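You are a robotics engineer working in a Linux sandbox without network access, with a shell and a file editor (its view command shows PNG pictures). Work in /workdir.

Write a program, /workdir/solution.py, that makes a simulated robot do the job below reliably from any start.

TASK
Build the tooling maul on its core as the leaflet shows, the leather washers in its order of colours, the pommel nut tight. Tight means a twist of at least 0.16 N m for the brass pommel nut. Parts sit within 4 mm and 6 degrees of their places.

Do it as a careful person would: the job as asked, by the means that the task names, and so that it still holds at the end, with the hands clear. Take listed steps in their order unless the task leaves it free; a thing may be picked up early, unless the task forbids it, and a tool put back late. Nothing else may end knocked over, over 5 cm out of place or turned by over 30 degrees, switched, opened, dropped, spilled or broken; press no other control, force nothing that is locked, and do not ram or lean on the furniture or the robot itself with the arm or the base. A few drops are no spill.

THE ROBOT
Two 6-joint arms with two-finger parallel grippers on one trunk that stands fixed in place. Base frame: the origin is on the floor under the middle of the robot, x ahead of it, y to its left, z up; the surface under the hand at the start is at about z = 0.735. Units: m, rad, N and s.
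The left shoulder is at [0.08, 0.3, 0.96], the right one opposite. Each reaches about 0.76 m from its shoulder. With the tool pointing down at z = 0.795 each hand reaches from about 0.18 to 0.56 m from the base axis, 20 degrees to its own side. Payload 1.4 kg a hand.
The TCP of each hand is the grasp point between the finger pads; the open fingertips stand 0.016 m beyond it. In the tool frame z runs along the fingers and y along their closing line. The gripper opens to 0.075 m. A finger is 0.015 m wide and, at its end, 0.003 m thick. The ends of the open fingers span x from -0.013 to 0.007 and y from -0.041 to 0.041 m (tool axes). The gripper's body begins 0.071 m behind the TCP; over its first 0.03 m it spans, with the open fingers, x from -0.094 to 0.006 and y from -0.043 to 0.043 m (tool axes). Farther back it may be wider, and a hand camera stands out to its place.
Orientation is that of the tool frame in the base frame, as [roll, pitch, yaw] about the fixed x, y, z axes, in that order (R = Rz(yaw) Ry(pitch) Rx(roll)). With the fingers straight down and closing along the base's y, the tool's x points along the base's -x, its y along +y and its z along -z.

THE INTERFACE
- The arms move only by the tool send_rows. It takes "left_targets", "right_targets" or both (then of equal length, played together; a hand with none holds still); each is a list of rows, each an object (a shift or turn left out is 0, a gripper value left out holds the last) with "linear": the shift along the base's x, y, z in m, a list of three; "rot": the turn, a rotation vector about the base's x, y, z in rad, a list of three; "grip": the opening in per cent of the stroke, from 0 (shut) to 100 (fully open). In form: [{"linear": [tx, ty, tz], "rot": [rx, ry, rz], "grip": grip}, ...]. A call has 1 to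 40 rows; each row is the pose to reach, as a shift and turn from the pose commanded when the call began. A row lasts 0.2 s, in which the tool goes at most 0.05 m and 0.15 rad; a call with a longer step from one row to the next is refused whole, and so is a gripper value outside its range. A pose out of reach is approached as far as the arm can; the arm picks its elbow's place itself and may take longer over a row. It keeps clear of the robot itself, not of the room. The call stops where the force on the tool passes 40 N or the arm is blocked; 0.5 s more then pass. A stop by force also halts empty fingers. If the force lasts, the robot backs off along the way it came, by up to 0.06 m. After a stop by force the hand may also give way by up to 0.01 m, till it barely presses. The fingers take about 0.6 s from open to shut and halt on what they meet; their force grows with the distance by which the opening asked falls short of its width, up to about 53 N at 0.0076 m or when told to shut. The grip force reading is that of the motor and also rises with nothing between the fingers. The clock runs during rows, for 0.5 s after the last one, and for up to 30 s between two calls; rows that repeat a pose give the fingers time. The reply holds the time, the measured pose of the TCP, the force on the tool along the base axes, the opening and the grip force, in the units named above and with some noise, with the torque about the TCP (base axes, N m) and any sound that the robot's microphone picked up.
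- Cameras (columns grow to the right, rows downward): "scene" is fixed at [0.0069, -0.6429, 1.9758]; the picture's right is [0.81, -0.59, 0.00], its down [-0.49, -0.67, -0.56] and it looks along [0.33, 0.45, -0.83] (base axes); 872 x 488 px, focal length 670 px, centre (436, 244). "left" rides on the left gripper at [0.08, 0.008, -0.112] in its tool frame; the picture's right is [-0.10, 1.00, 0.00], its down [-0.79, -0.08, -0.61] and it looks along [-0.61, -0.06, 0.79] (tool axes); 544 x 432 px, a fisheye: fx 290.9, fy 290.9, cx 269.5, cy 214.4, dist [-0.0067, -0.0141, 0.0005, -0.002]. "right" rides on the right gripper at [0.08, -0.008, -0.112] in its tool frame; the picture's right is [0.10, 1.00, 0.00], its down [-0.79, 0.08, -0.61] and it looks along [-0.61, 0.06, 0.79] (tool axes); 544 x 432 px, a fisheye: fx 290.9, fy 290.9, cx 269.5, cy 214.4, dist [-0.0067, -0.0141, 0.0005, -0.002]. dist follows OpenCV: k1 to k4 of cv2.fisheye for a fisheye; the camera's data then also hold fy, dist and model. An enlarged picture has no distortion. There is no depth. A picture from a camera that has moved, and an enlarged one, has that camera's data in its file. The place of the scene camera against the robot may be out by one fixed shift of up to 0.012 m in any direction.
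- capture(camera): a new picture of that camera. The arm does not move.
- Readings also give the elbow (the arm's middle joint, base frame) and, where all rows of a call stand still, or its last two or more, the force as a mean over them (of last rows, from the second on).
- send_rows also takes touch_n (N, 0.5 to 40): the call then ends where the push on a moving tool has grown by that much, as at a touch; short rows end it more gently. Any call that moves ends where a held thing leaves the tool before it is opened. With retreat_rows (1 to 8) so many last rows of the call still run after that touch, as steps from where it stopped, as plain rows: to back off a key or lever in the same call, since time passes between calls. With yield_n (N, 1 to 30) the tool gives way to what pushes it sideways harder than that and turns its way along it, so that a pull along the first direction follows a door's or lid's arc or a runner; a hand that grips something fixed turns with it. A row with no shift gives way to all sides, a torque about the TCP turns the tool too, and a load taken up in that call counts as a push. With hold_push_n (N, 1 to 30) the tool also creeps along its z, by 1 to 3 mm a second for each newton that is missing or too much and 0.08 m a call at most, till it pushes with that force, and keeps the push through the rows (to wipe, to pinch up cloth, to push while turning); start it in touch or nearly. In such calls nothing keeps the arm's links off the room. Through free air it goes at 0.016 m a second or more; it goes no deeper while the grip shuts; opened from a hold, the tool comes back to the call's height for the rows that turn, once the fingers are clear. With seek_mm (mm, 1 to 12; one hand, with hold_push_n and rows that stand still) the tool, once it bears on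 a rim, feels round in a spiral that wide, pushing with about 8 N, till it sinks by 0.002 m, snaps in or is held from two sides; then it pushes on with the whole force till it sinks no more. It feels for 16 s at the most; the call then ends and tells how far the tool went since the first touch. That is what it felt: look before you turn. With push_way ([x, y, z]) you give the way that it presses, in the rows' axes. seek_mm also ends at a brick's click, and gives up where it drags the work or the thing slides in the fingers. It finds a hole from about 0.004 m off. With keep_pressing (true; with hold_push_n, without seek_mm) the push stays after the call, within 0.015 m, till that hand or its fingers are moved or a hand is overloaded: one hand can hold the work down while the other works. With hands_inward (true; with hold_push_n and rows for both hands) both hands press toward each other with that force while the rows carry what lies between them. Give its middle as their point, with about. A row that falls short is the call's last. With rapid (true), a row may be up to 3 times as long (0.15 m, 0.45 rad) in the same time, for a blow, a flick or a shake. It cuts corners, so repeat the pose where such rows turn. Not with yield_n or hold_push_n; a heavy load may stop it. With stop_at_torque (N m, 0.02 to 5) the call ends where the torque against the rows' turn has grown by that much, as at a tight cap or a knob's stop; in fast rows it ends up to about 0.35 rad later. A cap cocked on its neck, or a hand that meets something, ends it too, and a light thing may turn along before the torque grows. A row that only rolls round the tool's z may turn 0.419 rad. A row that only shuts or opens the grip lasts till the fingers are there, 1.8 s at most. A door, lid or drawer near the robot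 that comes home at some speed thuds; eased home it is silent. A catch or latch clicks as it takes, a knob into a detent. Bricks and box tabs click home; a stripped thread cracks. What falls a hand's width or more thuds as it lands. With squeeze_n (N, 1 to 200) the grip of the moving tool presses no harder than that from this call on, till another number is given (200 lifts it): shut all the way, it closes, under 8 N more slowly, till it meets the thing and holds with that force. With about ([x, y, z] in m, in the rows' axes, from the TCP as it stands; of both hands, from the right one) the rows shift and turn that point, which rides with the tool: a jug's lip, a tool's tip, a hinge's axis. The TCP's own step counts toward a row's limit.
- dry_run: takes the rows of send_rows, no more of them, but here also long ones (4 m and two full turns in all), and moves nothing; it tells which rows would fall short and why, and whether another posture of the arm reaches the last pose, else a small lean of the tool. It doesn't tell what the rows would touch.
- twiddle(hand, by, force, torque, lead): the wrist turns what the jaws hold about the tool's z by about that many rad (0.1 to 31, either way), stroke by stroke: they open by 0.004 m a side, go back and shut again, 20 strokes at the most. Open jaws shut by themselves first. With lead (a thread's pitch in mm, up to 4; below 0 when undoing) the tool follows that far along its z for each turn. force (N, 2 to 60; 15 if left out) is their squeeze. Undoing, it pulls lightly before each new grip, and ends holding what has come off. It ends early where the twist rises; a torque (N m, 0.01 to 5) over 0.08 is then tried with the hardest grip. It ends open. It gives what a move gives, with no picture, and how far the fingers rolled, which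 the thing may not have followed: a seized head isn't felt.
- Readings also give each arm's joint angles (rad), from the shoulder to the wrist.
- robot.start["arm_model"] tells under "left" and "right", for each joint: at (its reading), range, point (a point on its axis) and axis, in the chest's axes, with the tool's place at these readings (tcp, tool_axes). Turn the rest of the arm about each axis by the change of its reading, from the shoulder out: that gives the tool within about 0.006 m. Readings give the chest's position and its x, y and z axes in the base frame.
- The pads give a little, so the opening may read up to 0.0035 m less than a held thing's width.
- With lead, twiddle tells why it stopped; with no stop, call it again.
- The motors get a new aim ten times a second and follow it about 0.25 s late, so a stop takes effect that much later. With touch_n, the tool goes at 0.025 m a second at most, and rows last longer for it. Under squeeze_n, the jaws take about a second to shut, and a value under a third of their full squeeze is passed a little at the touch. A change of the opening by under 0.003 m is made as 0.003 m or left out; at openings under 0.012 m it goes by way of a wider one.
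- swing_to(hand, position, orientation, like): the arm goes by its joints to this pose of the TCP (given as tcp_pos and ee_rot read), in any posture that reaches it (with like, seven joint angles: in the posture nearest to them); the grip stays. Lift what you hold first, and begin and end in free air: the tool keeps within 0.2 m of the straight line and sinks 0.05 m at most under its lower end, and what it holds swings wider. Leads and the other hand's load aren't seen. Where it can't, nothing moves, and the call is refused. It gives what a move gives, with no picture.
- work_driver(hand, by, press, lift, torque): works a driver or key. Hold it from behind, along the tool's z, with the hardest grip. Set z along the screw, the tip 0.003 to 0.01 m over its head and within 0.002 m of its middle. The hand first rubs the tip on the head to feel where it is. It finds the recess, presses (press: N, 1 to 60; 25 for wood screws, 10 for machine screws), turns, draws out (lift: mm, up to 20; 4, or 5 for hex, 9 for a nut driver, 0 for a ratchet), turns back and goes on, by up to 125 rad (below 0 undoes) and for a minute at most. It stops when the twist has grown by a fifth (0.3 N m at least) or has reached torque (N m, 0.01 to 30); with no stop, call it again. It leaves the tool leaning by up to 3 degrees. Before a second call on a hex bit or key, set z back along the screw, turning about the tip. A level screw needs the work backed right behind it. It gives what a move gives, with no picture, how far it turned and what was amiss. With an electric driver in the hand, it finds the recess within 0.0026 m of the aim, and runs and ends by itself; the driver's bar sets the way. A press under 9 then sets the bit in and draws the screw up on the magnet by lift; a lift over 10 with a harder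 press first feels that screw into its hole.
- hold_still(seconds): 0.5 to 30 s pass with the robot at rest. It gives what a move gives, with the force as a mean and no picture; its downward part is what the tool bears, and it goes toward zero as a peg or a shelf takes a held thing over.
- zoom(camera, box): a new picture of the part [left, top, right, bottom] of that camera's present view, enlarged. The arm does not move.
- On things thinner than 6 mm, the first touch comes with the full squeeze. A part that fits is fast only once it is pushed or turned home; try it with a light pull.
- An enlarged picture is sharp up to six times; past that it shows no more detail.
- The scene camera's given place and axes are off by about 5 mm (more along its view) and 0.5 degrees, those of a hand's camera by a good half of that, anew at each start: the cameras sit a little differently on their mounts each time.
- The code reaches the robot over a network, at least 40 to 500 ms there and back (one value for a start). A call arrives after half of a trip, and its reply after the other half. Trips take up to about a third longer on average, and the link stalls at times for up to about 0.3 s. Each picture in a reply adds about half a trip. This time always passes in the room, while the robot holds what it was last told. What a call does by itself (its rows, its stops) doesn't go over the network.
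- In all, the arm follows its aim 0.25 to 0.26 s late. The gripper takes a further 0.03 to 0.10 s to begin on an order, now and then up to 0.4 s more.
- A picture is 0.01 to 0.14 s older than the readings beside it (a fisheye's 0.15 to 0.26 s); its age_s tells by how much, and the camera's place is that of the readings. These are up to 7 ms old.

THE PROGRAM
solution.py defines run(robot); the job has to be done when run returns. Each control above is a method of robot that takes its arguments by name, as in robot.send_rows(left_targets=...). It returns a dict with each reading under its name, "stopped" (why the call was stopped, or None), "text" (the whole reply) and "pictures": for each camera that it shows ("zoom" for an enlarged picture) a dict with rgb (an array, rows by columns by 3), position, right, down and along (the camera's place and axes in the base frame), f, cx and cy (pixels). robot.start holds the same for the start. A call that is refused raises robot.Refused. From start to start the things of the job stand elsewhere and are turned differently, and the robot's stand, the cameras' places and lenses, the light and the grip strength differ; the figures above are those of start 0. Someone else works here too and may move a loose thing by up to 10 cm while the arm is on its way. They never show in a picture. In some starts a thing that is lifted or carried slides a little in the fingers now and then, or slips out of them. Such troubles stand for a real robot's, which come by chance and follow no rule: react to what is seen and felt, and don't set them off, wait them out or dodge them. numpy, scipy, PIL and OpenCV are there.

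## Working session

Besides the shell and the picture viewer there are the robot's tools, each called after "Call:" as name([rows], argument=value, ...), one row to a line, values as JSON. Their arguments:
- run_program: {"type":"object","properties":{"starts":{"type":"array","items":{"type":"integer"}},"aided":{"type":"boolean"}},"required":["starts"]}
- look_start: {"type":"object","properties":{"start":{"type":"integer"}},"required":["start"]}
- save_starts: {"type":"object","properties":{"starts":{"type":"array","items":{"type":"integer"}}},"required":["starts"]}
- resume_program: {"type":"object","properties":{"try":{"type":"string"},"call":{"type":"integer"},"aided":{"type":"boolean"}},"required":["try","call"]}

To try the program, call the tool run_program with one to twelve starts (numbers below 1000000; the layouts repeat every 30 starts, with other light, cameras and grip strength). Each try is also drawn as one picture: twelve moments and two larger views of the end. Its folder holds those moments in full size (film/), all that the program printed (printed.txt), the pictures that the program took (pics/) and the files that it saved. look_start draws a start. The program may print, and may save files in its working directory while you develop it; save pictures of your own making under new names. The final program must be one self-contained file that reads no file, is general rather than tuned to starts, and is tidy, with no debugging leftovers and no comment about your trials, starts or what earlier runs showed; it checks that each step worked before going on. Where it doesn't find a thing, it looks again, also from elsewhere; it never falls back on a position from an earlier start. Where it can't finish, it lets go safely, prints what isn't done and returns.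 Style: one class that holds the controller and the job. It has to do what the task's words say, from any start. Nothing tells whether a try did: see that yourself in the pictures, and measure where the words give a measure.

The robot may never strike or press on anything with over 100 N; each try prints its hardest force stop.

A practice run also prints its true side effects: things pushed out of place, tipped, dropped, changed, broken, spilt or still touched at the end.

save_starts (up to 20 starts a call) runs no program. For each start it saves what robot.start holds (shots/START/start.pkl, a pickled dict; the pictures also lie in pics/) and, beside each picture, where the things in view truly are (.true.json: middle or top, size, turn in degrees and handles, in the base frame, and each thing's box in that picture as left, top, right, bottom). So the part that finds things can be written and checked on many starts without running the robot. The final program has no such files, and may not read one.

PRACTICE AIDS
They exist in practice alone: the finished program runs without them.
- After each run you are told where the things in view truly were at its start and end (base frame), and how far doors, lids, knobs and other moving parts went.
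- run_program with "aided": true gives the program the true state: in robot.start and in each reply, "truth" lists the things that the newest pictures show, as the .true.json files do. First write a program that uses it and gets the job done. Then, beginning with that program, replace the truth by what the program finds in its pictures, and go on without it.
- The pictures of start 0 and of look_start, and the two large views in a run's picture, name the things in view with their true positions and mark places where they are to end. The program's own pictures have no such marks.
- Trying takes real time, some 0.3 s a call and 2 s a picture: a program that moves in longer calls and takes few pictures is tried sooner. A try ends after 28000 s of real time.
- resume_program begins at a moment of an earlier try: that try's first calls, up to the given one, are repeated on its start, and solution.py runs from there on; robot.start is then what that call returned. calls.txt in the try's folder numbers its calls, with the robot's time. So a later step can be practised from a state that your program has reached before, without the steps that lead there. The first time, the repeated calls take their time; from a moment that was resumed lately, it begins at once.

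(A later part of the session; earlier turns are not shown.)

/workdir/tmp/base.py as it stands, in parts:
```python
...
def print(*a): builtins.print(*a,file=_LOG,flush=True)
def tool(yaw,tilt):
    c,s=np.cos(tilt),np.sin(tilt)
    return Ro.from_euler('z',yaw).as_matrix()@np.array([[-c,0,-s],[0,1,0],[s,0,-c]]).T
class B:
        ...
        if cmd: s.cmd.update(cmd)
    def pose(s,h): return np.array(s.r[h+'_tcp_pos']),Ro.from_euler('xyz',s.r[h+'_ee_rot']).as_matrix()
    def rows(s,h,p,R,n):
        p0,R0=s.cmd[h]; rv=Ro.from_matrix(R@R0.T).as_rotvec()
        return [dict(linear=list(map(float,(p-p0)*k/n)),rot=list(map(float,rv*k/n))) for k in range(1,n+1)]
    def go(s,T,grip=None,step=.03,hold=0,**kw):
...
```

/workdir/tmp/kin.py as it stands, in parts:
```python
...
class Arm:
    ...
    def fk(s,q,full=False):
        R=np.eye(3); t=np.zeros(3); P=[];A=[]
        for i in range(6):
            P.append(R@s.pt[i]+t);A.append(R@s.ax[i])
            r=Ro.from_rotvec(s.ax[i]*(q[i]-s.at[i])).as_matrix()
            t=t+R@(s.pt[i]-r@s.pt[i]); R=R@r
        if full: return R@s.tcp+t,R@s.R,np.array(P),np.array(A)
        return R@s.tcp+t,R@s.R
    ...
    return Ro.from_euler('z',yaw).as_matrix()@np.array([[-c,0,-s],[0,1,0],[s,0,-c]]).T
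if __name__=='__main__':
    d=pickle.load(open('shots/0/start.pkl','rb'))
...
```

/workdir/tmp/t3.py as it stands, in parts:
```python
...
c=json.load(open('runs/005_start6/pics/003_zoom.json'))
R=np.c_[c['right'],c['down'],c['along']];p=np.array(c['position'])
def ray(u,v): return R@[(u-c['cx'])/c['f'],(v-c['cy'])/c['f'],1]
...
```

View /workdir/tmp/z.png

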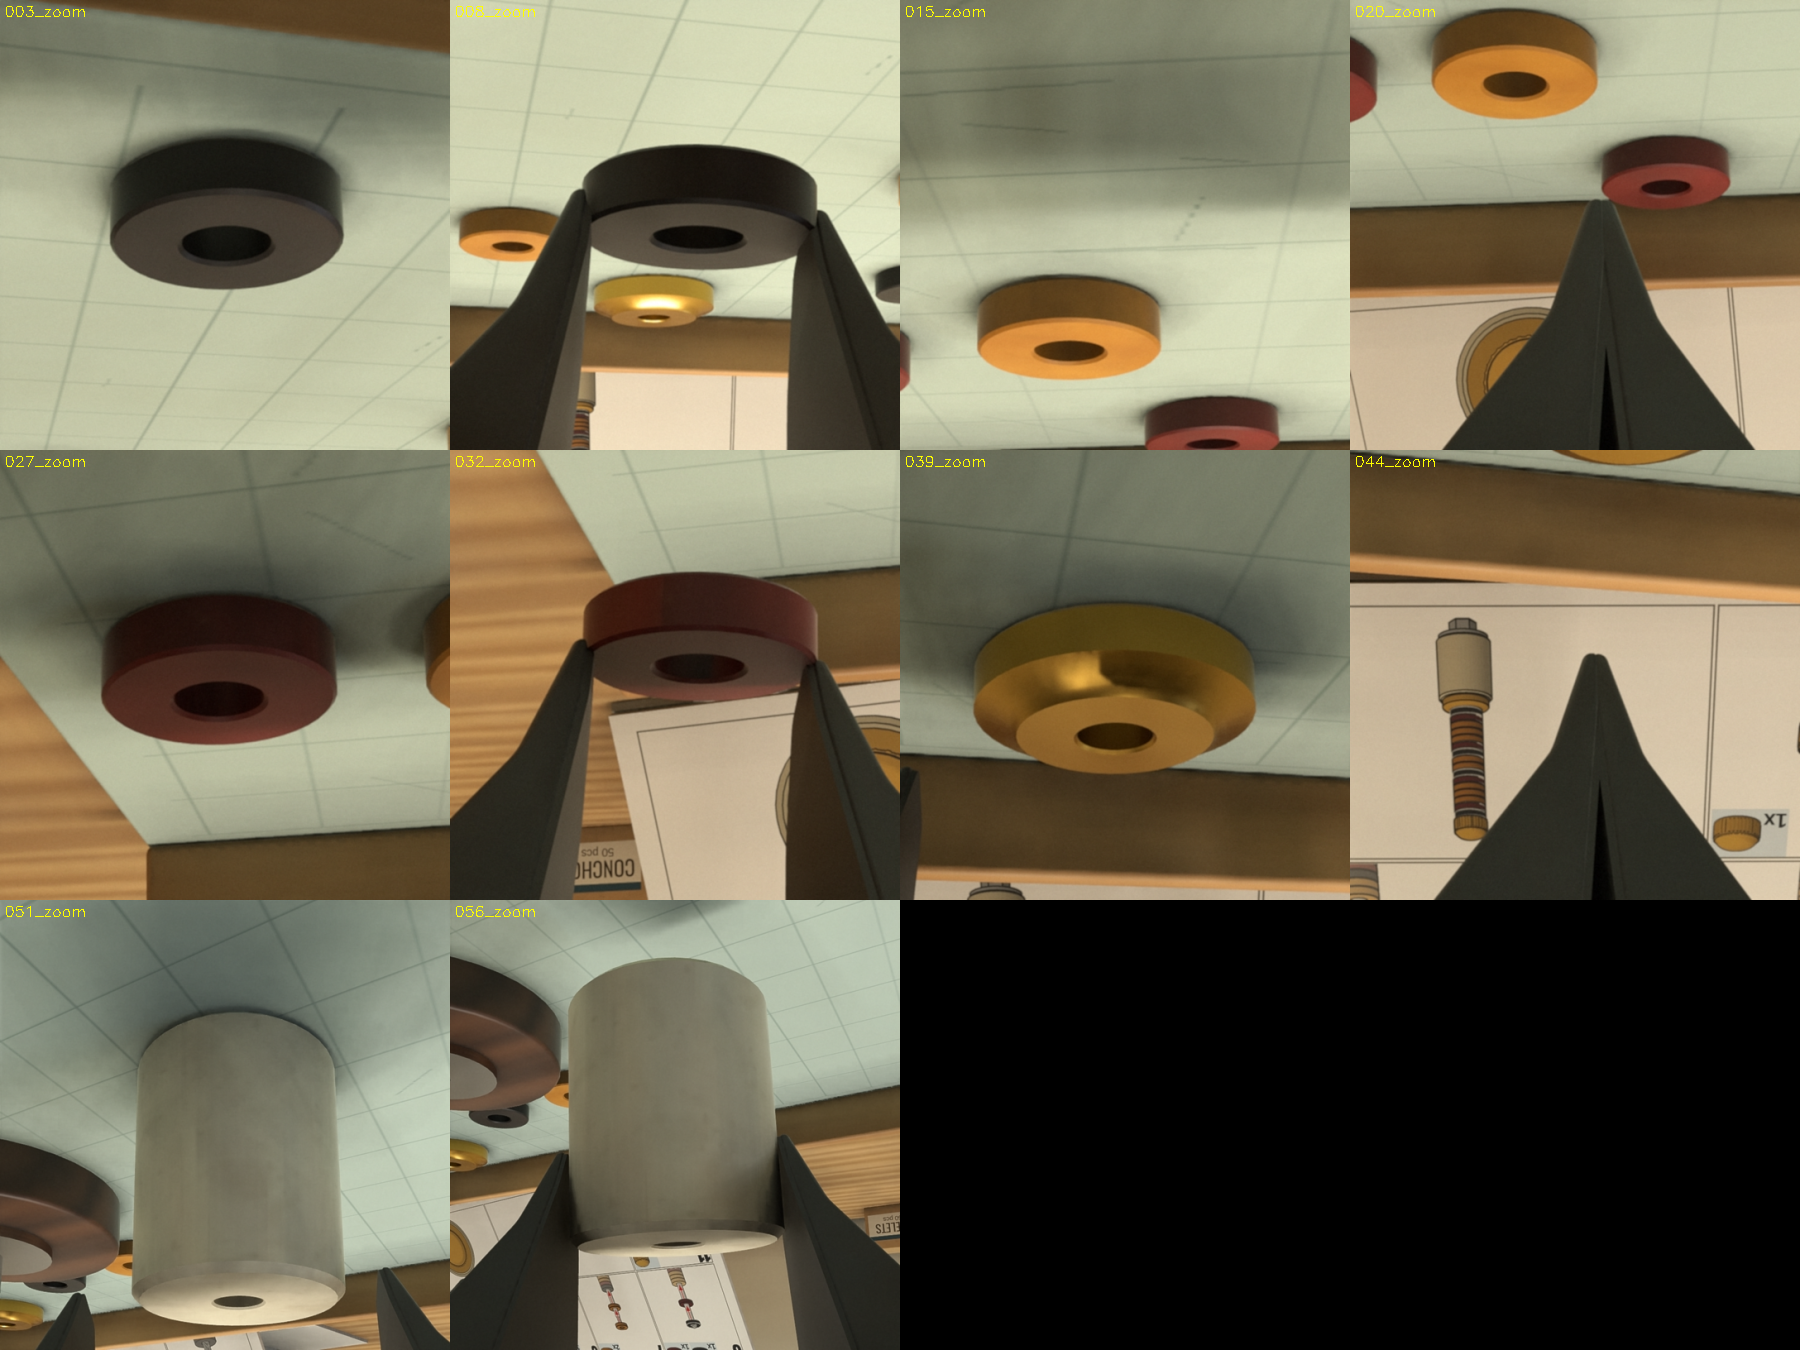

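```bash
cd /workdir; cat tmp/base.py > solution.py; cat >> solution.py <<'E'
def run(robot):
    b=B(robot); rng=np.random.default_rng(1); D=[]
    def snap():
        for h in('left','right'):
            r=robot.capture(camera=h); c=r['pictures'][h]
            D.append((h,{k:v for k,v in b.r.items() if k.startswith(h)},c))
    def both(x,y,z,yaw,t,roll=0):
        b.go({h:(np.array([x,s*y,z]),tool(s*yaw,t)@Ro.from_rotvec([0,0,s*roll]).as_matrix()) for h,s in(('left',1),('right',-1))},hold=2); snap()
    b.r=robot.hold_still(seconds=.5); snap()
    for a in [(.36,.3,.96,0,0),(.36,.3,.98,0,.35),(.38,.3,.98,-.5,.35),(.38,.25,1.03,-.5,.6),(.45,.2,1.04,-.6,.7),(.45,.2,.95,-.4,.5),(.45,.25,.87,-.3,.3),(.52,.27,.86,-.2,.5),(.42,.3,.85,0,.6),(.33,.3,.85,0,.6),(.33,.3,.87,0,.1),
              (.33,.3,.87,-.6,.1),(.33,.3,.87,-1.2,.1),(.33,.3,.87,-.6,.1),(.33,.3,.87,.3,.1),(.33,.3,.87,-.6,.1),(.33,.2,.87,-.6,.4),(.33,.25,.87,-.6,.4),(.33,.3,.87,-.6,.4),(.33,.25,.87,-.6,.4),(.33,.25,.9,-.6,.4),(.33,.25,.87,-.6,.4),(.4,.35,.87,-1.,.5),(.55,.3,.9,-.7,.6),(.4,.3,.885,0,0)]:
        both(*a)
    pickle.dump((robot.start['truth'],robot.start['arm_model'],D),open('data.pkl','wb'))
E
mkdir -p dev; cat > dev/vis.py <<'E'
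import numpy as np, cv2
from scipy.spatial.transform import Rotation
from types import SimpleNamespace as Rec
UP=np.array([0.,0.,1.])
def unit(v): return v/np.linalg.norm(v,axis=-1,keepdims=True)
def turn(v): return Rotation.from_rotvec(v).as_matrix()
def view_of(c):
    R=Rotation.from_matrix(np.c_[c['right'],c['down'],c['along']]).as_matrix()
    return Rec(img=cv2.GaussianBlur(c['rgb'].astype(np.float32),(0,0),.7),pos=np.array(c['position'],float),R=R,f=c['f'],c=np.array([c['cx'],c['cy']]),dist=c.get('dist') if c.get('model')=='fisheye' else None)
def project(v,X):
    q=(X-v.pos)@v.R
    if v.dist is None: return v.c+v.f*q[...,:2]/np.maximum(q[...,2:],1e-3)
    r=np.linalg.norm(q[...,:2],axis=-1,keepdims=True)+1e-12; t=np.arctan2(r,q[...,2:])
    return v.c+v.f*t*np.polyval([*v.dist[::-1],1],t*t)*q[...,:2]/r
def sample(img,uv):
    s=uv.shape[:-1]; m=(uv.reshape(s[0],-1,2)-.5).astype(np.float32)
    return cv2.remap(img,m,None,cv2.INTER_LINEAR,borderMode=cv2.BORDER_REPLICATE).reshape(*s,-1)
def outline(shape,centre,axis,eye,n=80):
    prof=np.array(shape['profile'])*1e-3
    h=(eye-centre)@axis; e=eye-centre-h*axis; rho=np.linalg.norm(e); ex=e/rho; ey=np.cross(axis,ex)
    d=np.diff(prof,axis=0)
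    half=np.arccos(np.clip((prof[:-1,0]+d[:,0]*(h-prof[:-1,1])/np.maximum(d[:,1],1e-9))/rho,-1,1))
    half=np.r_[np.pi*(h<prof[0,1]),half,np.pi*(h>prof[-1,1])]
    key=np.c_[np.repeat(prof,2,axis=0),np.repeat(half,2)[1:-1]]
    dk=np.diff(key,axis=0); s=np.r_[0,np.cumsum(np.sqrt(dk[:,0]**2+dk[:,1]**2+(dk[:,2]*key[1:,0])**2)+1e-9)]
    at=(np.arange(n//2)+.5)*s[-1]/(n//2)
    def pts(a):
        r,z,t=(np.interp(a,s,key[:,i])[:,None] for i in range(3))
        return np.vstack([centre+z*axis+r*(np.cos(t)*ex+sg*np.sin(t)*ey) for sg in(1,-1)])
    P,Q=pts(at),pts(at+1e-5)
    for r,z in np.array(shape.get('rings',[]))*1e-3:
        if h>z+.08*rho:
            t=np.linspace(0,2*np.pi,n//4,endpoint=False)[:,None]
            P=np.vstack([P,centre+z*axis+r*(np.cos(t)*ex+np.sin(t)*ey)]); Q=np.vstack([Q,centre+z*axis+r*(np.cos(t+1e-3)*ex+np.sin(t+1e-3)*ey)])
    return P,Q
def edges(v,P,Q,reach,top=3):
    u=project(v,P); t=unit(project(v,Q)-u+1e-12); nr=t[:,::-1]*[1,-1]
    k=np.arange(-reach-1,reach+2.)
    S=sample(v.img,u[:,None,None]+k[:,None,None]*nr[:,None,None]+np.array([-1.,0,1])[:,None]*t[:,None,None]).mean(2)
    S=np.sqrt(S+8)
    g=np.linalg.norm(S[:,2:]-S[:,:-2],axis=2)
    pk=np.where((g[:,1:-1]>=g[:,2:])&(g[:,1:-1]>g[:,:-2]),g[:,1:-1],0)
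    i=np.argsort(-pk,axis=1)[:,:top]; row=np.arange(len(u))[:,None]
    a,b,c=g[row,i],g[row,i+1],g[row,i+2]
    off=k[i+2]+np.clip(.5*(a-c)/np.minimum(a-2*b+c,-1e-6),-.5,.5)
    H,W=v.img.shape[:2]; ins=(u>2).all(1)&(u<[W-2,H-2]).all(1)
    return u,nr,off,pk[row,i]*ins[:,None]
WASHER=dict(profile=[(16.4,-4),(17,-3.4),(17,3.4),(16.4,4)])
E
cat > dev/calib_study.py <<'E'
import sys,pickle; sys.path[:0]=['dev','tmp']
from vis import *
from scipy.optimize import least_squares
def fit_cam(v,X):
    for reach,sc in((22,8),(12,4),(6,2),(3,1),(3,.6)):
        PQ=[outline(WASHER,x,UP,v.pos,32) for x in X]; P=np.vstack([a for a,b in PQ]);Q=np.vstack([b for a,b in PQ])
        u,nr,off,st=edges(v,P,Q,reach)
        R0,p0=v.R,v.pos
        def res(x):
            w=Rec(**{**vars(v),'R':turn(x[:3])@R0,'pos':p0+x[3:]}); return ((project(w,P)-u)*nr).sum(1)
        J=np.array([res(np.eye(6)[i]*1e-5)/1e-5 for i in range(6)]).T; x=np.zeros(6)
        for it in range(10):
            r=off-(J@x)[:,None]; w=np.minimum(st/3,1)**2/(1+(r/sc)**2)**2; j=w.argmax(1); row=np.arange(len(j)); w=w[row,j]
            x=np.linalg.solve(J.T@(w[:,None]*J)+np.eye(6)*1e2,J.T@(w*off[row,j]))
        v.R=turn(x[:3])@R0; v.pos=p0+x[3:]
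    return w.sum()/32
if __name__=='__main__':
  for run in sys.argv[1:]:
    T,am,D=pickle.load(open(run+'/data.pkl','rb'))
    X=np.array([t['centre'] for t in T if 'wash' in t['name'] and t['tilt']==0]); out=[]
    for hand in('left','right'):
        E=np.eye(3); first=True
        for h,r,c in D:
            if h!=hand: continue
            p=np.array(r[h+'_tcp_pos']); R=Rotation.from_euler('xyz',r[h+'_ee_rot']).as_matrix(); best=None
            for d in [np.zeros(3)]+list(np.random.default_rng(0).normal(0,.05 if first else .02,(30 if first else 8,3))):
                v=view_of(c); W=R@turn(d)@E@R.T; R0=v.R;p0=v.pos; v.R=W@v.R; v.pos=p+W@(v.pos-p)
                s=fit_cam(v,X)
                if best is None or s>best[0]: best=(s,v)
            s,v=best; W=v.R@R0.T; dp=v.pos+W@(p-p0)-p; first=False
            if s>2.5: E=R.T@W@R
            out.append((h,r,p0,R0,v.pos,v.R,s))
            np.set_printoptions(precision=1,suppress=True,linewidth=200,formatter={'float':'{:6.1f}'.format})
            print(h[0],p*100,'%4.1f'%s,'tool',np.degrees(Rotation.from_matrix(R.T@W@R).as_rotvec()),'dp',dp*1e3)
    pickle.dump((am,out),open(run+'/cams.pkl','wb'))
E
```

```text
(no output)
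```

Call:
run_program(starts=[6,10,13], aided=true)

```text
start 6: the program ran to its end; ended at 59 s after 78 calls; force stops 0; side effects: none; picture: runs/008_start6/film.png
truly, at the start (base frame, m): cream maul head middle [0.476, 0.082, 0.777], turned -59.0 degrees; brass guard middle [0.624, -0.181, 0.75], turned 149.0 degrees; black leather washer middle [0.351, -0.134, 0.748], turned -22.0 degrees; burgundy leather washer middle [0.573, -0.381, 0.748], turned 137.0 degrees; tan leather washer middle [0.489, 0.32, 0.748], turned 23.0 degrees; tan leather washer middle [0.548, -0.242, 0.748], turned 158.0 degrees; tan leather washer middle [0.478, -0.123, 0.748], turned -13.0 degrees; burgundy leather washer middle [0.34, -0.289, 0.748], turned -103.0 degrees; black leather washer middle [0.582, -0.086, 0.748], turned 132.0 degrees; tan leather washer middle [0.578, -0.028, 0.748], turned 66.0 degrees; tan leather washer middle [0.48, 0.225, 0.748], turned 163.0 degrees; black leather washer middle [0.363, -0.228, 0.748], turned -142.0 degrees; burgundy leather washer middle [0.637, -0.303, 0.748], turned 179.0 degrees; tan leather washer middle [0.647, 0.232, 0.748], turned 178.0 degrees; tan leather washer middle [0.518, -0.319, 0.748], turned 60.0 degrees; tan leather washer middle [0.353, 0.168, 0.748], turned -48.0 degrees
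truly, at the end (base frame, m): cream maul head middle [0.476, 0.082, 0.777], turned -59.0 degrees; brass guard middle [0.624, -0.181, 0.75], turned 149.0 degrees; black leather washer middle [0.351, -0.134, 0.748], turned -22.0 degrees; burgundy leather washer middle [0.573, -0.381, 0.748], turned 137.0 degrees; tan leather washer middle [0.489, 0.32, 0.748], turned 23.0 degrees; tan leather washer middle [0.548, -0.242, 0.748], turned 158.0 degrees; tan leather washer middle [0.478, -0.123, 0.748], turned -13.0 degrees; burgundy leather washer middle [0.34, -0.289, 0.748], turned -103.0 degrees; black leather washer middle [0.582, -0.086, 0.748], turned 132.0 degrees; tan leather washer middle [0.578, -0.028, 0.748], turned 66.0 degrees; tan leather washer middle [0.48, 0.225, 0.748], turned 163.0 degrees; black leather washer middle [0.363, -0.228, 0.748], turned -142.0 degrees; burgundy leather washer middle [0.637, -0.303, 0.748], turned 179.0 degrees; tan leather washer middle [0.647, 0.232, 0.748], turned 178.0 degrees; tan leather washer middle [0.518, -0.319, 0.748], turned 60.0 degrees; tan leather washer middle [0.353, 0.168, 0.748], turned -48.0 degrees

start 10: the program ran to its end; ended at 56 s after 78 calls; force stops 0; side effects: none; picture: runs/008_start10/film.png
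truly, at the start (base frame, m): cream maul head middle [0.579, 0.283, 0.777], turned 81.0 degrees; brass guard middle [0.337, -0.107, 0.75], turned 14.0 degrees; black leather washer middle [0.631, 0.154, 0.748], turned -124.0 degrees; burgundy leather washer middle [0.532, -0.407, 0.748], turned 76.0 degrees; tan leather washer middle [0.429, 0.314, 0.748], turned -120.0 degrees; tan leather washer middle [0.626, -0.244, 0.748], turned -43.0 degrees; tan leather washer middle [0.494, 0.318, 0.748], turned -3.0 degrees; burgundy leather washer middle [0.648, -0.118, 0.748], turned 8.0 degrees; black leather washer middle [0.463, 0.151, 0.748], turned -116.0 degrees; tan leather washer middle [0.473, 0.051, 0.748], turned -139.0 degrees; tan leather washer middle [0.411, -0.1, 0.748], turned 142.0 degrees; black leather washer middle [0.575, -0.31, 0.748], turned -138.0 degrees; burgundy leather washer middle [0.391, -0.239, 0.748], turned 134.0 degrees; tan leather washer middle [0.622, 0.216, 0.748], turned 112.0 degrees; tan leather washer middle [0.623, -0.02, 0.748], turned -152.0 degrees; tan leather washer middle [0.356, 0.105, 0.748], turned 29.0 degrees
truly, at the end (base frame, m): cream maul head middle [0.579, 0.283, 0.777], turned 81.0 degrees; brass guard middle [0.337, -0.107, 0.75], turned 14.0 degrees; black leather washer middle [0.631, 0.154, 0.748], turned -124.0 degrees; burgundy leather washer middle [0.532, -0.407, 0.748], turned 76.0 degrees; tan leather washer middle [0.429, 0.314, 0.748], turned -120.0 degrees; tan leather washer middle [0.626, -0.244, 0.748], turned -43.0 degrees; tan leather washer middle [0.494, 0.318, 0.748], turned -3.0 degrees; burgundy leather washer middle [0.648, -0.118, 0.748], turned 8.0 degrees; black leather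 washer middle [0.463, 0.151, 0.748], turned -116.0 degrees; tan leather washer middle [0.473, 0.051, 0.748], turned -139.0 degrees; tan leather washer middle [0.411, -0.1, 0.748], turned 142.0 degrees; black leather washer middle [0.575, -0.31, 0.748], turned -138.0 degrees; burgundy leather washer middle [0.391, -0.239, 0.748], turned 134.0 degrees; tan leather washer middle [0.622, 0.216, 0.748], turned 112.0 degrees; tan leather washer middle [0.623, -0.02, 0.748], turned -152.0 degrees; tan leather washer middle [0.356, 0.105, 0.748], turned 29.0 degrees

start 13: the program ran to its end; ended at 82 s after 78 calls; force stops 0; side effects: none; picture: runs/008_start13/film.png
truly, at the start (base frame, m): cream maul head middle [0.603, -0.042, 0.777], turned -134.0 degrees; brass guard middle [0.603, -0.339, 0.75], turned 50.0 degrees; black leather washer middle [0.413, -0.048, 0.748], turned -126.0 degrees; burgundy leather washer middle [0.379, -0.278, 0.748], turned -153.0 degrees; tan leather washer middle [0.457, 0.082, 0.748], turned -71.0 degrees; tan leather washer middle [0.56, 0.196, 0.748], turned 142.0 degrees; tan leather washer middle [0.491, -0.062, 0.748], turned 174.0 degrees; burgundy leather washer middle [0.522, -0.226, 0.748], turned -42.0 degrees; black leather washer middle [0.516, 0.109, 0.748], turned -95.0 degrees; tan leather washer middle [0.632, 0.319, 0.748], turned 39.0 degrees; tan leather washer middle [0.514, 0.349, 0.748], turned 37.0 degrees; black leather washer middle [0.438, -0.173, 0.748], turned -2.0 degrees; burgundy leather washer middle [0.497, -0.337, 0.748], turned -116.0 degrees; tan leather washer middle [0.46, 0.254, 0.748], turned 12.0 degrees; tan leather washer middle [0.358, 0.099, 0.748], turned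 81.0 degrees; tan leather washer middle [0.638, 0.13, 0.748], turned -97.0 degrees
truly, at the end (base frame, m): cream maul head middle [0.603, -0.042, 0.777], turned -134.0 degrees; brass guard middle [0.603, -0.339, 0.75], turned 50.0 degrees; black leather washer middle [0.413, -0.048, 0.748], turned -126.0 degrees; burgundy leather washer middle [0.379, -0.278, 0.748], turned -153.0 degrees; tan leather washer middle [0.457, 0.082, 0.748], turned -71.0 degrees; tan leather washer middle [0.56, 0.196, 0.748], turned 142.0 degrees; tan leather washer middle [0.491, -0.062, 0.748], turned 174.0 degrees; burgundy leather washer middle [0.522, -0.226, 0.748], turned -42.0 degrees; black leather washer middle [0.516, 0.109, 0.748], turned -95.0 degrees; tan leather washer middle [0.632, 0.319, 0.748], turned 39.0 degrees; tan leather washer middle [0.514, 0.349, 0.748], turned 37.0 degrees; black leather washer middle [0.438, -0.173, 0.748], turned -2.0 degrees; burgundy leather washer middle [0.497, -0.337, 0.748], turned -116.0 degrees; tan leather washer middle [0.46, 0.254, 0.748], turned 12.0 degrees; tan leather washer middle [0.358, 0.099, 0.748], turned 81.0 degrees; tan leather washer middle [0.638, 0.13, 0.748], turned -97.0 degrees
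```

```bash
cd /workdir; time python3 dev/calib_study.py runs/008_start6 runs/008_start10 runs/008_start13 > tmp/cs.txt; sed -n '27,52p' tmp/cs.txt; sed -n '53,66p' tmp/cs.txt
```

```text
r [  40.0  -30.0   88.5]  4.4 tool [   0.2   -0.3    7.1] dp [   0.5   -1.0    2.1]
r [  36.0  -30.0   95.9]  5.1 tool [   0.5   -0.8    7.0] dp [  -0.5    0.6    4.6]
r [  36.0  -30.0   97.9]  5.0 tool [   0.5   -0.7    7.1] dp [  -2.3   -0.2    5.7]
r [  38.1  -30.0   98.0]  5.3 tool [   0.7   -0.5    7.0] dp [  -3.7   -1.6    5.6]
r [  37.9  -25.2  102.9]  4.3 tool [   1.0   -0.7    6.9] dp [  -8.1   -0.0    5.3]
r [  44.9  -20.1  104.0]  2.8 tool [   1.3   -0.6    6.8] dp [ -10.0    1.2    4.9]
r [  44.9  -20.1   95.1]  4.3 tool [   0.7   -0.7    6.9] dp [  -5.1   -1.2    3.6]
r [  44.9  -25.0   87.1]  3.3 tool [   0.5   -0.5    7.0] dp [  -3.0    0.4    3.7]
r [  51.9  -27.1   86.1]  2.7 tool [   0.7   -1.0    7.0] dp [  -5.0    0.4    2.0]
r [  41.9  -29.9   84.9]  3.4 tool [   0.0   -0.4    7.1] dp [  -1.8    0.3    2.4]
r [  33.2  -30.0   85.0]  3.5 tool [   0.2   -0.4    7.1] dp [  -3.4   -0.7    4.9]
r [  33.0  -29.9   87.0]  3.9 tool [   0.4   -0.7    7.2] dp [  -1.2   -0.9    5.2]
r [  33.0  -30.1   87.0]  3.8 tool [   0.6   -0.1    7.4] dp [  -2.2   -2.5    6.1]
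r [  33.0  -30.1   86.9]  3.3 tool [   0.2   -0.0    7.1] dp [  -1.7   -5.0    6.0]
r [  32.9  -29.9   87.0]  3.9 tool [   0.5   -0.8    6.9] dp [  -3.2   -1.4    4.9]
r [  33.1  -30.0   87.0]  3.2 tool [  -0.1   -0.8    7.1] dp [  -0.4   -0.7    4.2]
r [  33.1  -30.1   87.1]  3.8 tool [   0.6   -0.0    7.4] dp [  -1.8   -2.7    6.7]
r [  32.9  -20.1   87.0]  4.3 tool [   0.8   -0.2    6.9] dp [  -4.3   -0.6    5.4]
r [  33.1  -25.0   87.0]  4.4 tool [   0.5    0.1    7.2] dp [  -3.1   -2.1    6.4]
r [  33.1  -30.1   87.0]  4.2 tool [   0.5    0.2    7.1] dp [  -2.9   -3.3    6.9]
r [  33.0  -24.9   87.0]  4.4 tool [   0.4    0.0    7.0] dp [  -3.1   -1.6    6.5]
r [  33.0  -24.9   90.0]  4.8 tool [   0.4    0.1    7.1] dp [  -2.7   -1.8    6.6]
r [  33.0  -24.9   87.1]  4.5 tool [   0.5   -0.0    7.2] dp [  -3.1   -1.9    6.9]
r [  40.0  -35.1   87.0]  4.5 tool [   0.7   -0.3    6.9] dp [  -3.8   -5.0    1.3]
r [  54.9  -29.9   90.1]  2.7 tool [   0.3   -0.8    7.0] dp [  -4.2   -3.8    1.2]
r [  40.0  -30.0   88.4]  4.4 tool [   0.4   -0.8    7.2] dp [  -0.7   -1.2    3.1]
l [  39.8   30.0   88.6]  4.2 tool [   1.3   -3.7   -1.5] dp [  -0.8    1.8   -0.1]
l [  36.0   29.9   96.0]  5.5 tool [   1.5   -3.5   -1.5] dp [  -0.2    3.2   -0.5]
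l [  35.9   30.0   98.0]  5.8 tool [   1.3   -3.6   -1.2] dp [  -1.3    1.0    4.8]
l [  38.1   30.1   98.0]  6.1 tool [  -1.0   -3.9   -0.7] dp [  -2.0    0.7    5.1]
l [  38.0   25.0  103.0]  5.7 tool [  -0.3   -3.3   -0.5] dp [  -1.1    2.6    9.9]
l [  44.9   20.2  104.0]  4.6 tool [  -0.3   -3.1   -0.3] dp [  -1.0    1.0   10.6]
l [  45.0   20.0   95.1]  5.1 tool [   0.4   -3.2   -1.1] dp [  -1.0    1.2    8.0]
l [  44.8   25.1   87.0]  5.5 tool [   0.6   -3.6   -1.1] dp [  -1.0   -0.0    3.6]
l [  51.7   27.0   86.0]  3.4 tool [   0.7   -3.4   -0.8] dp [  -2.6    1.5    6.9]
l [  41.9   30.0   84.9]  3.8 tool [   1.0   -3.8   -1.1] dp [  -3.7    0.5    7.8]
l [  33.4   29.9   85.2]  4.5 tool [   1.3   -3.6   -1.2] dp [  -1.8    0.4    7.5]
l [  33.0   29.9   87.0]  4.7 tool [   1.4   -3.8   -1.5] dp [  -0.8    2.0    0.3]
l [  33.1   30.0   87.0]  4.0 tool [  -0.9   -3.7   -1.6] dp [   0.1    1.6    0.7]
l [  33.0   30.0   87.0]  3.9 tool [  -2.8   -2.7   -1.1] dp [   1.4   -0.5    1.3]
real	0m39.034s
user	0m38.335s
sys	0m0.472s
```

```bash
cd /workdir; cat > dev/model_study.py <<'E'
import sys,pickle; sys.path[:0]=['dev','tmp']
from vis import *
from kin import Arm
np.set_printoptions(precision=1,suppress=True,linewidth=220,formatter={'float':'{:5.1f}'.format})
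for run in sys.argv[1:]:
    am,O=pickle.load(open(run+'/cams.pkl','rb'))
    for hand in('left','right'):
        a=Arm(am[hand]); rows=[];y=[];Qs=[];tq=[]
        for h,r,p0,R0,p1,R1,s in O:
            if h!=hand or s<2.5: continue
            q=np.array(r[h+'_joint angles'])[[0,1,3,4,5,6]]
            p,R,P,A=a.fk(q,True)
            rv=Rotation.from_matrix(R1@R0.T).as_rotvec()
            tcp=np.array(r[h+'_tcp_pos'])
            dp=p1+R1@R0.T@(tcp-p0)-tcp
            Jq=np.vstack([np.cross(A,tcp-P).T,A.T])
            Jm=np.vstack([np.c_[R,np.cross(R.T,tcp-p0).T],np.c_[np.zeros((3,3)),R]])
            g=np.array([0,0,-9.81]); com=[(P[1]+P[2])/2,(P[2]+P[3])/2,P[4],(P[5]+tcp)/2-.02*R[:,0]]; ms=[1.4,1.,.7,.7]; first=[1,2,3,5]
            t=np.array([sum(m*np.cross(c-P[j],g)@A[j] for c,m,f in zip(com,ms,first) if f>=j) for j in range(6)])
            rows.append((Jq,Jm,t,q)); y.append(np.r_[dp,rv])
        y=np.array(y); W=np.array([1e3]*3+[300]*3)
        for name in('off','off+sag','off+sag+lin'):
            X=[];
            for Jq,Jm,t,q in rows:
                c=[Jq,Jm]; pr=[.04]*6+[.003]*3+[.006]*3
                if 'sag' in name: c+=[(Jq*t)[:,1:5]]; pr+=[.004,.004,.01,.01]
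                if 'lin' in name: c+=[Jq*(q-a.at)]; pr+=[.01]*6
                X.append(np.hstack(c)*W[:,None])
            X=np.vstack(X); Y=(y*W).ravel(); w=np.ones(len(Y)); pr=np.array(pr)
            for it in range(5):
                x=np.linalg.solve(X.T@(w[:,None]*X)+np.diag(1/pr**2),X.T@(w*Y)); e=(Y-X@x); w=1/(1+(e/2)**2)
            e=e.reshape(-1,6)/W
            print(run[-4:],hand[0],name.ljust(12),len(y),'res',np.median(np.abs(e[:,:3]),0)*1.48e3,np.degrees(np.median(np.abs(e[:,3:]),0)*1.48)*10,'dq',np.degrees(x[:6]),'m',x[6:9]*1e3,np.degrees(x[9:12]),x[12:]*1e3)
E
python3 dev/model_study.py runs/008_start6 runs/008_start10 runs/008_start13
```

```text
art6 l off          23 res [  0.7   0.8   0.8] [  1.4   1.3   2.6] dq [ -0.3  -0.6   1.0  -0.9   0.7   4.9] m [  9.7   0.5  -5.5] [  0.1   0.2  -0.1] []
art6 l off+sag      23 res [  0.5   0.6   1.0] [  1.6   0.9   2.6] dq [ -0.3  -1.1   0.8  -0.8   0.7   4.8] m [  9.4   0.4  -4.0] [  0.1   0.1  -0.1] [  0.8   0.3   7.4   5.9]
art6 l off+sag+lin  23 res [  0.5   0.7   1.0] [  1.6   1.0   2.5] dq [ -0.3  -0.4   1.0  -0.9   0.7   4.9] m [  9.1   0.6  -4.2] [  0.0   0.1  -0.1] [ -0.7   0.2   8.1   3.3   4.7   8.9  -3.4  -1.5  -5.6   1.6]
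art6 r off          26 res [  0.5   1.4   1.9] [  2.2   4.0   1.2] dq [ -0.2   0.3  -0.4  -0.1   0.5   6.7] m [  3.5  -1.7  -5.2] [ -0.1  -0.3   0.2] []
art6 r off+sag      26 res [  0.4   1.3   1.0] [  2.3   3.7   1.1] dq [ -0.2  -0.4   0.8  -0.2   0.6   6.7] m [  3.5  -1.7  -4.1] [ -0.2  -0.3   0.2] [  1.4  -4.6   8.7  -4.2]
art6 r off+sag+lin  26 res [  0.4   1.0   0.9] [  2.3   3.7   1.1] dq [ -0.2  -0.0  -0.0  -0.0   0.6   6.7] m [  3.5  -1.9  -3.4] [ -0.2  -0.2   0.2] [  0.5  -1.6   1.6  -3.1   4.9   9.0   0.1  -8.8   3.9  -1.6]
rt10 l off          26 res [  0.8   1.7   3.0] [  1.2   1.5   1.8] dq [ -0.6  -2.9   3.2  -4.0  -1.3   0.7] m [  2.0   1.6  -2.4] [  0.1   0.1  -0.1] []
rt10 l off+sag      26 res [  0.7   1.6   1.4] [  1.1   2.1   1.8] dq [ -0.6  -4.4   4.7  -4.1  -1.3   0.7] m [  1.3   1.7  -0.8] [  0.1   0.1  -0.1] [  3.3  -5.2  12.2   4.0]
rt10 l off+sag+lin  26 res [  0.5   1.5   1.4] [  1.3   2.3   1.9] dq [ -0.6  -3.4   5.0  -4.2  -1.3   0.7] m [  1.5   1.8  -1.3] [  0.1   0.1  -0.1] [  1.4  -6.0  13.0   1.8  11.3   9.1  -5.2  -1.2  -4.1   1.4]
rt10 r off          26 res [  1.1   1.8   2.3] [  1.9   1.9   1.4] dq [ -0.5   2.3  -2.2   3.3  -0.7   3.1] m [  2.6  -4.1  -2.1] [ -0.0   0.1   0.2] []
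rt10 r off+sag      26 res [  0.8   2.1   1.1] [  1.6   2.3   1.4] dq [ -0.7   3.4  -3.4   3.1  -0.8   2.9] m [  2.2  -2.7  -2.6] [ -0.0   0.1   0.1] [ -2.8   4.1   4.5  -4.8]
rt10 r off+sag+lin  26 res [  0.9   1.7   1.0] [  1.5   2.3   1.8] dq [ -0.8   2.9  -3.8   3.1  -0.8   2.8] m [  2.3  -2.6  -2.4] [ -0.0   0.2   0.1] [ -1.8   5.3   1.5  -3.4 -14.1  -5.4   1.1  -4.3   4.5  -5.0]
rt13 l off          25 res [  1.6   2.3   1.9] [  1.6   2.2   2.3] dq [  0.0   1.0  -1.5   3.0   1.4   4.8] m [  0.9   2.9  -1.8] [  0.1   0.2  -0.2] []
rt13 l off+sag      25 res [  1.1   2.2   0.9] [  1.6   2.8   2.2] dq [ -0.1   1.7  -2.2   2.6   1.4   4.6] m [  1.1   1.9  -1.9] [  0.0   0.2  -0.2] [ -1.4   1.3   9.0   0.3]
rt13 l off+sag+lin  25 res [  1.3   1.6   0.9] [  1.4   2.5   1.7] dq [ -0.2   1.6  -2.8   2.7   1.3   4.6] m [  1.3   1.6  -1.9] [  0.0   0.2  -0.1] [ -1.1   2.9   6.6   0.4 -13.9   0.5   3.2  -1.0  -0.8  -2.0]
rt13 r off          26 res [  0.5   1.0   0.8] [  1.2   1.2   1.2] dq [  0.3  -0.1   0.3  -0.6   1.0   1.0] m [  3.4   0.4  -0.9] [ -0.1  -0.0  -0.0] []
rt13 r off+sag      26 res [  0.6   0.9   0.7] [  1.0   0.9   1.2] dq [  0.3  -0.5   0.5  -0.6   1.0   0.9] m [  3.2   0.4   0.1] [ -0.1  -0.1  -0.0] [  0.6  -1.0   5.3   6.9]
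rt13 r off+sag+lin  26 res [  0.5   0.9   0.7] [  0.9   0.7   1.1] dq [  0.3  -0.3   0.7  -0.7   1.0   0.9] m [  3.2   0.3  -0.1] [ -0.1  -0.1   0.0] [  0.3  -1.5   7.2   2.2  -1.0   1.7   0.3   2.7  -5.6  -1.9]
```

```bash
cd /workdir
cat >> dev/vis.py <<'E'
def fit(v,shape,centre,axis,steps,tilt=True,n=96,hide=None):
    f_mm=v.f/np.linalg.norm(centre-v.pos)
    for reach in steps:
        P,Q=outline(shape,centre,axis,v.pos,n)
        u,nr,off,st=edges(v,P,Q,reach)
        if hide is not None: st=st*hide(P)[:,None]
        a=unit(np.cross(axis,centre-v.pos)); b=np.cross(axis,a)
        moves=[np.eye(3)[i] for i in range(3)]+([np.cross(w,P-centre) for w in(a,b)] if tilt else [])
        J=np.array([((project(v,P+1e-6*m)-u)*nr).sum(1)*1e6 for m in moves]).T
        x=np.zeros(len(moves)); sc=max(reach/4,.6); row=np.arange(len(P))
        D=np.diag(([1/.01**2]*3+[1/.15**2]*2)[:len(moves)])*sc**2*4
        for it in range(8):
            w=np.minimum(st/1.,1)/(1+((off-(J@x)[:,None])/sc)**2)**2; j=w.argmax(1); w=w[row,j]
            x=np.linalg.solve(J.T@(w[:,None]*J)+D,J.T@(w*off[row,j]))
        centre=centre+x[:3]
        if tilt: axis=turn(x[3]*a+x[4]*b)@axis
    return Rec(centre=centre,axis=axis,score=w.mean(),res=off[row,j]-J@x,w=w)
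def draw(v,items,scale=2):
    im=cv2.resize(np.clip(v.img,0,255).astype(np.uint8)[:,:,::-1],None,fx=scale,fy=scale,interpolation=cv2.INTER_CUBIC)
    for P,col in items:
        for u in project(v,P): cv2.circle(im,tuple(int(a) for a in (u*scale-.5)*16),16,col,-1,cv2.LINE_AA,4)
    return im
def load(path):
    import json
    c=json.load(open(path+'.json')); c['rgb']=cv2.imread(path+'.png')[:,:,::-1]
    return view_of(c)
def ray(v,u):
    d=(np.array(u,float)-v.c)/v.f
    if v.dist is None: return unit(np.concatenate([d,np.ones_like(d[...,:1])],-1))@v.R.T
    r=np.linalg.norm(d,axis=-1,keepdims=True)+1e-12; t=r.copy()
    for _ in range(5): t=r/np.polyval([*v.dist[::-1],1],t*t)
    return np.concatenate([np.sin(t)*d/r,np.cos(t)],-1)@v.R.T
def circ(c,a,r,z,n=40):
    e=unit(np.cross(a,[.3,.5,.1])); t=np.linspace(0,2*np.pi,n)[:,None]
    return c+a*z*1e-3+r*1e-3*(np.cos(t)*e+np.sin(t)*np.cross(a,e))
E
cat > dev/dims.py <<'E'
import sys; sys.path[:0]=['dev','tmp']
from vis import *
np.set_printoptions(precision=4,suppress=True)
from scipy.optimize import minimize
def best(v,shape,u,dist,axes=[UP]):
    c=v.pos+ray(v,u)*dist
    return max((fit(v,shape,c+d,a,(40,25,14,8,4,3,3),n=160) for a in axes for d in np.random.default_rng(0).normal(0,.002,(5,3))),key=lambda r:r.score)
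P7='runs/007_start6/pics/';P6='runs/006_start6/pics/'
k=544/450
jobs=dict(
 washer=(lambda p:dict(profile=[(17-p[0],-4),(17,p[0]-4),(17,4-p[0]),(17-p[0],4)]),[.7],[(P7+'003_zoom',(227*k,212*k),.155),(P7+'015_zoom',(170*k,328*k),.19),(P7+'027_zoom',(218*k,218*k),.155),(P7+'008_zoom',(250*k,205*k),.15)],[(6.5,3.3),(7.2,4),(17,3.3)]),
 guard=(lambda p:dict(profile=[(24-p[0],-6),(24,p[0]-6),(24,p[1]),(p[2],6)]),[.5,1,16.5],[(P7+'039_zoom',(215*k,238*k),.155),(P6+'022_zoom',(202*1.295,222*1.295),.16),(P6+'028_zoom',(208*1.295,216*1.295),.15)],[(6.5,5.3),(7.2,6),(24,1)]),
 head=(lambda p:dict(profile=[(p[1]-p[0],-33),(p[1],p[0]-33),(p[1],33-p[2]),(p[1]-p[2],33)]),[2,27.5,2],[(P7+'051_zoom',(238*k,275*k),.16),(P7+'056_zoom',(222*k,210*k),.155),(P6+'016_zoom',(232*1.295,245*1.295),.18)],[(6.5,32.3),(7.2,33),(27.5,31)]),
 nut=(lambda p:dict(profile=[(18-p[0],-10),(18,p[0]-10),(18,p[1]),(p[2],p[3]),(10,p[4]),(4,p[5])]),[1,6,17,7,10,11.5],[(P6+'004_zoom',(140*1.295,148*1.295),.175),(P6+'010_zoom',(145*1.295,190*1.295),.14)],[(17,7)]))
ims=[]
for name,(mk,p0,views,rings) in jobs.items():
    V=[load(a) for a,_,_ in views]; AX=[UP] if name!='nut' else [turn([0,-.35,0])@UP]
    F=[best(v,mk(p0),u,d,AX) for v,(a,u,d) in zip(V,views)]
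    def cost(p):
        if min(p)<0.05 and name!='guard': return 0
        return -np.mean([fit(v,mk(p),f.centre,f.axis,(10,5,4),n=200).score for v,f in zip(V,F)])
    o=minimize(cost,p0,method='Nelder-Mead',options=dict(maxfev=60*len(p0),initial_simplex=np.vstack([p0,p0+np.eye(len(p0))*.5])))
    print(name,o.x,o.fun)
    for v,f in list(zip(V,F))[:2]:
        f=fit(v,mk(o.x),f.centre,f.axis,(10,5,3),n=200); print(f.centre,f.axis,f.score,np.sqrt((f.w*f.res**2).sum()/f.w.sum()))
        ims.append(draw(v,[(outline(mk(o.x),f.centre,f.axis,v.pos,100)[0],(255,0,0))]+[(circ(f.centre,f.axis,*r,25),(255,255,0)) for r in rings],1))
cv2.imwrite('tmp/z.png',np.vstack([np.hstack(ims[0::2]),np.hstack(ims[1::2])]))
E
python3 dev/dims.py
```

```text
washer [0.325] -0.7466671630936301
[ 0.3687 -0.228   0.7434] [-0.0199  0.0735  0.9971] 0.7143082637105852 0.2392540788739725
[ 0.5685 -0.3284  0.7448] [-0.0083  0.0781  0.9969] 0.7139345626017243 0.2634633799117162
guard [ 0.9832  1.4462 15.8342] -0.8156222920252937
[ 0.6292 -0.183   0.7495] [-0.023   0.0722  0.9971] 0.7515267908848783 0.2358077243758309
[ 0.6293 -0.1829  0.7493] [-0.0253  0.0725  0.997 ] 0.7972460798459962 0.2093930073267289
head [ 2.247  27.2586  2.0144] -0.7963945691027341
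[0.4872 0.078  0.7805] [-0.0192 -0.0415  0.999 ] 0.7822363768831153 0.22789692571052098
[0.4842 0.0776 0.8262] [ 0.0109 -0.0265  0.9996] 0.7456762253450645 0.2152684943468086
nut [ 0.8417  5.9132 16.7495  7.3323 10.2251 11.6672] -0.558196448677474
[0.3292 0.0988 0.7478] [-0.4038  0.0031  0.9149] 0.4983973552868213 0.3087948645905301
[0.3296 0.0995 0.7543] [-0.4638 -0.0013  0.886 ] 0.5190568281035375 0.27512971181308643
```

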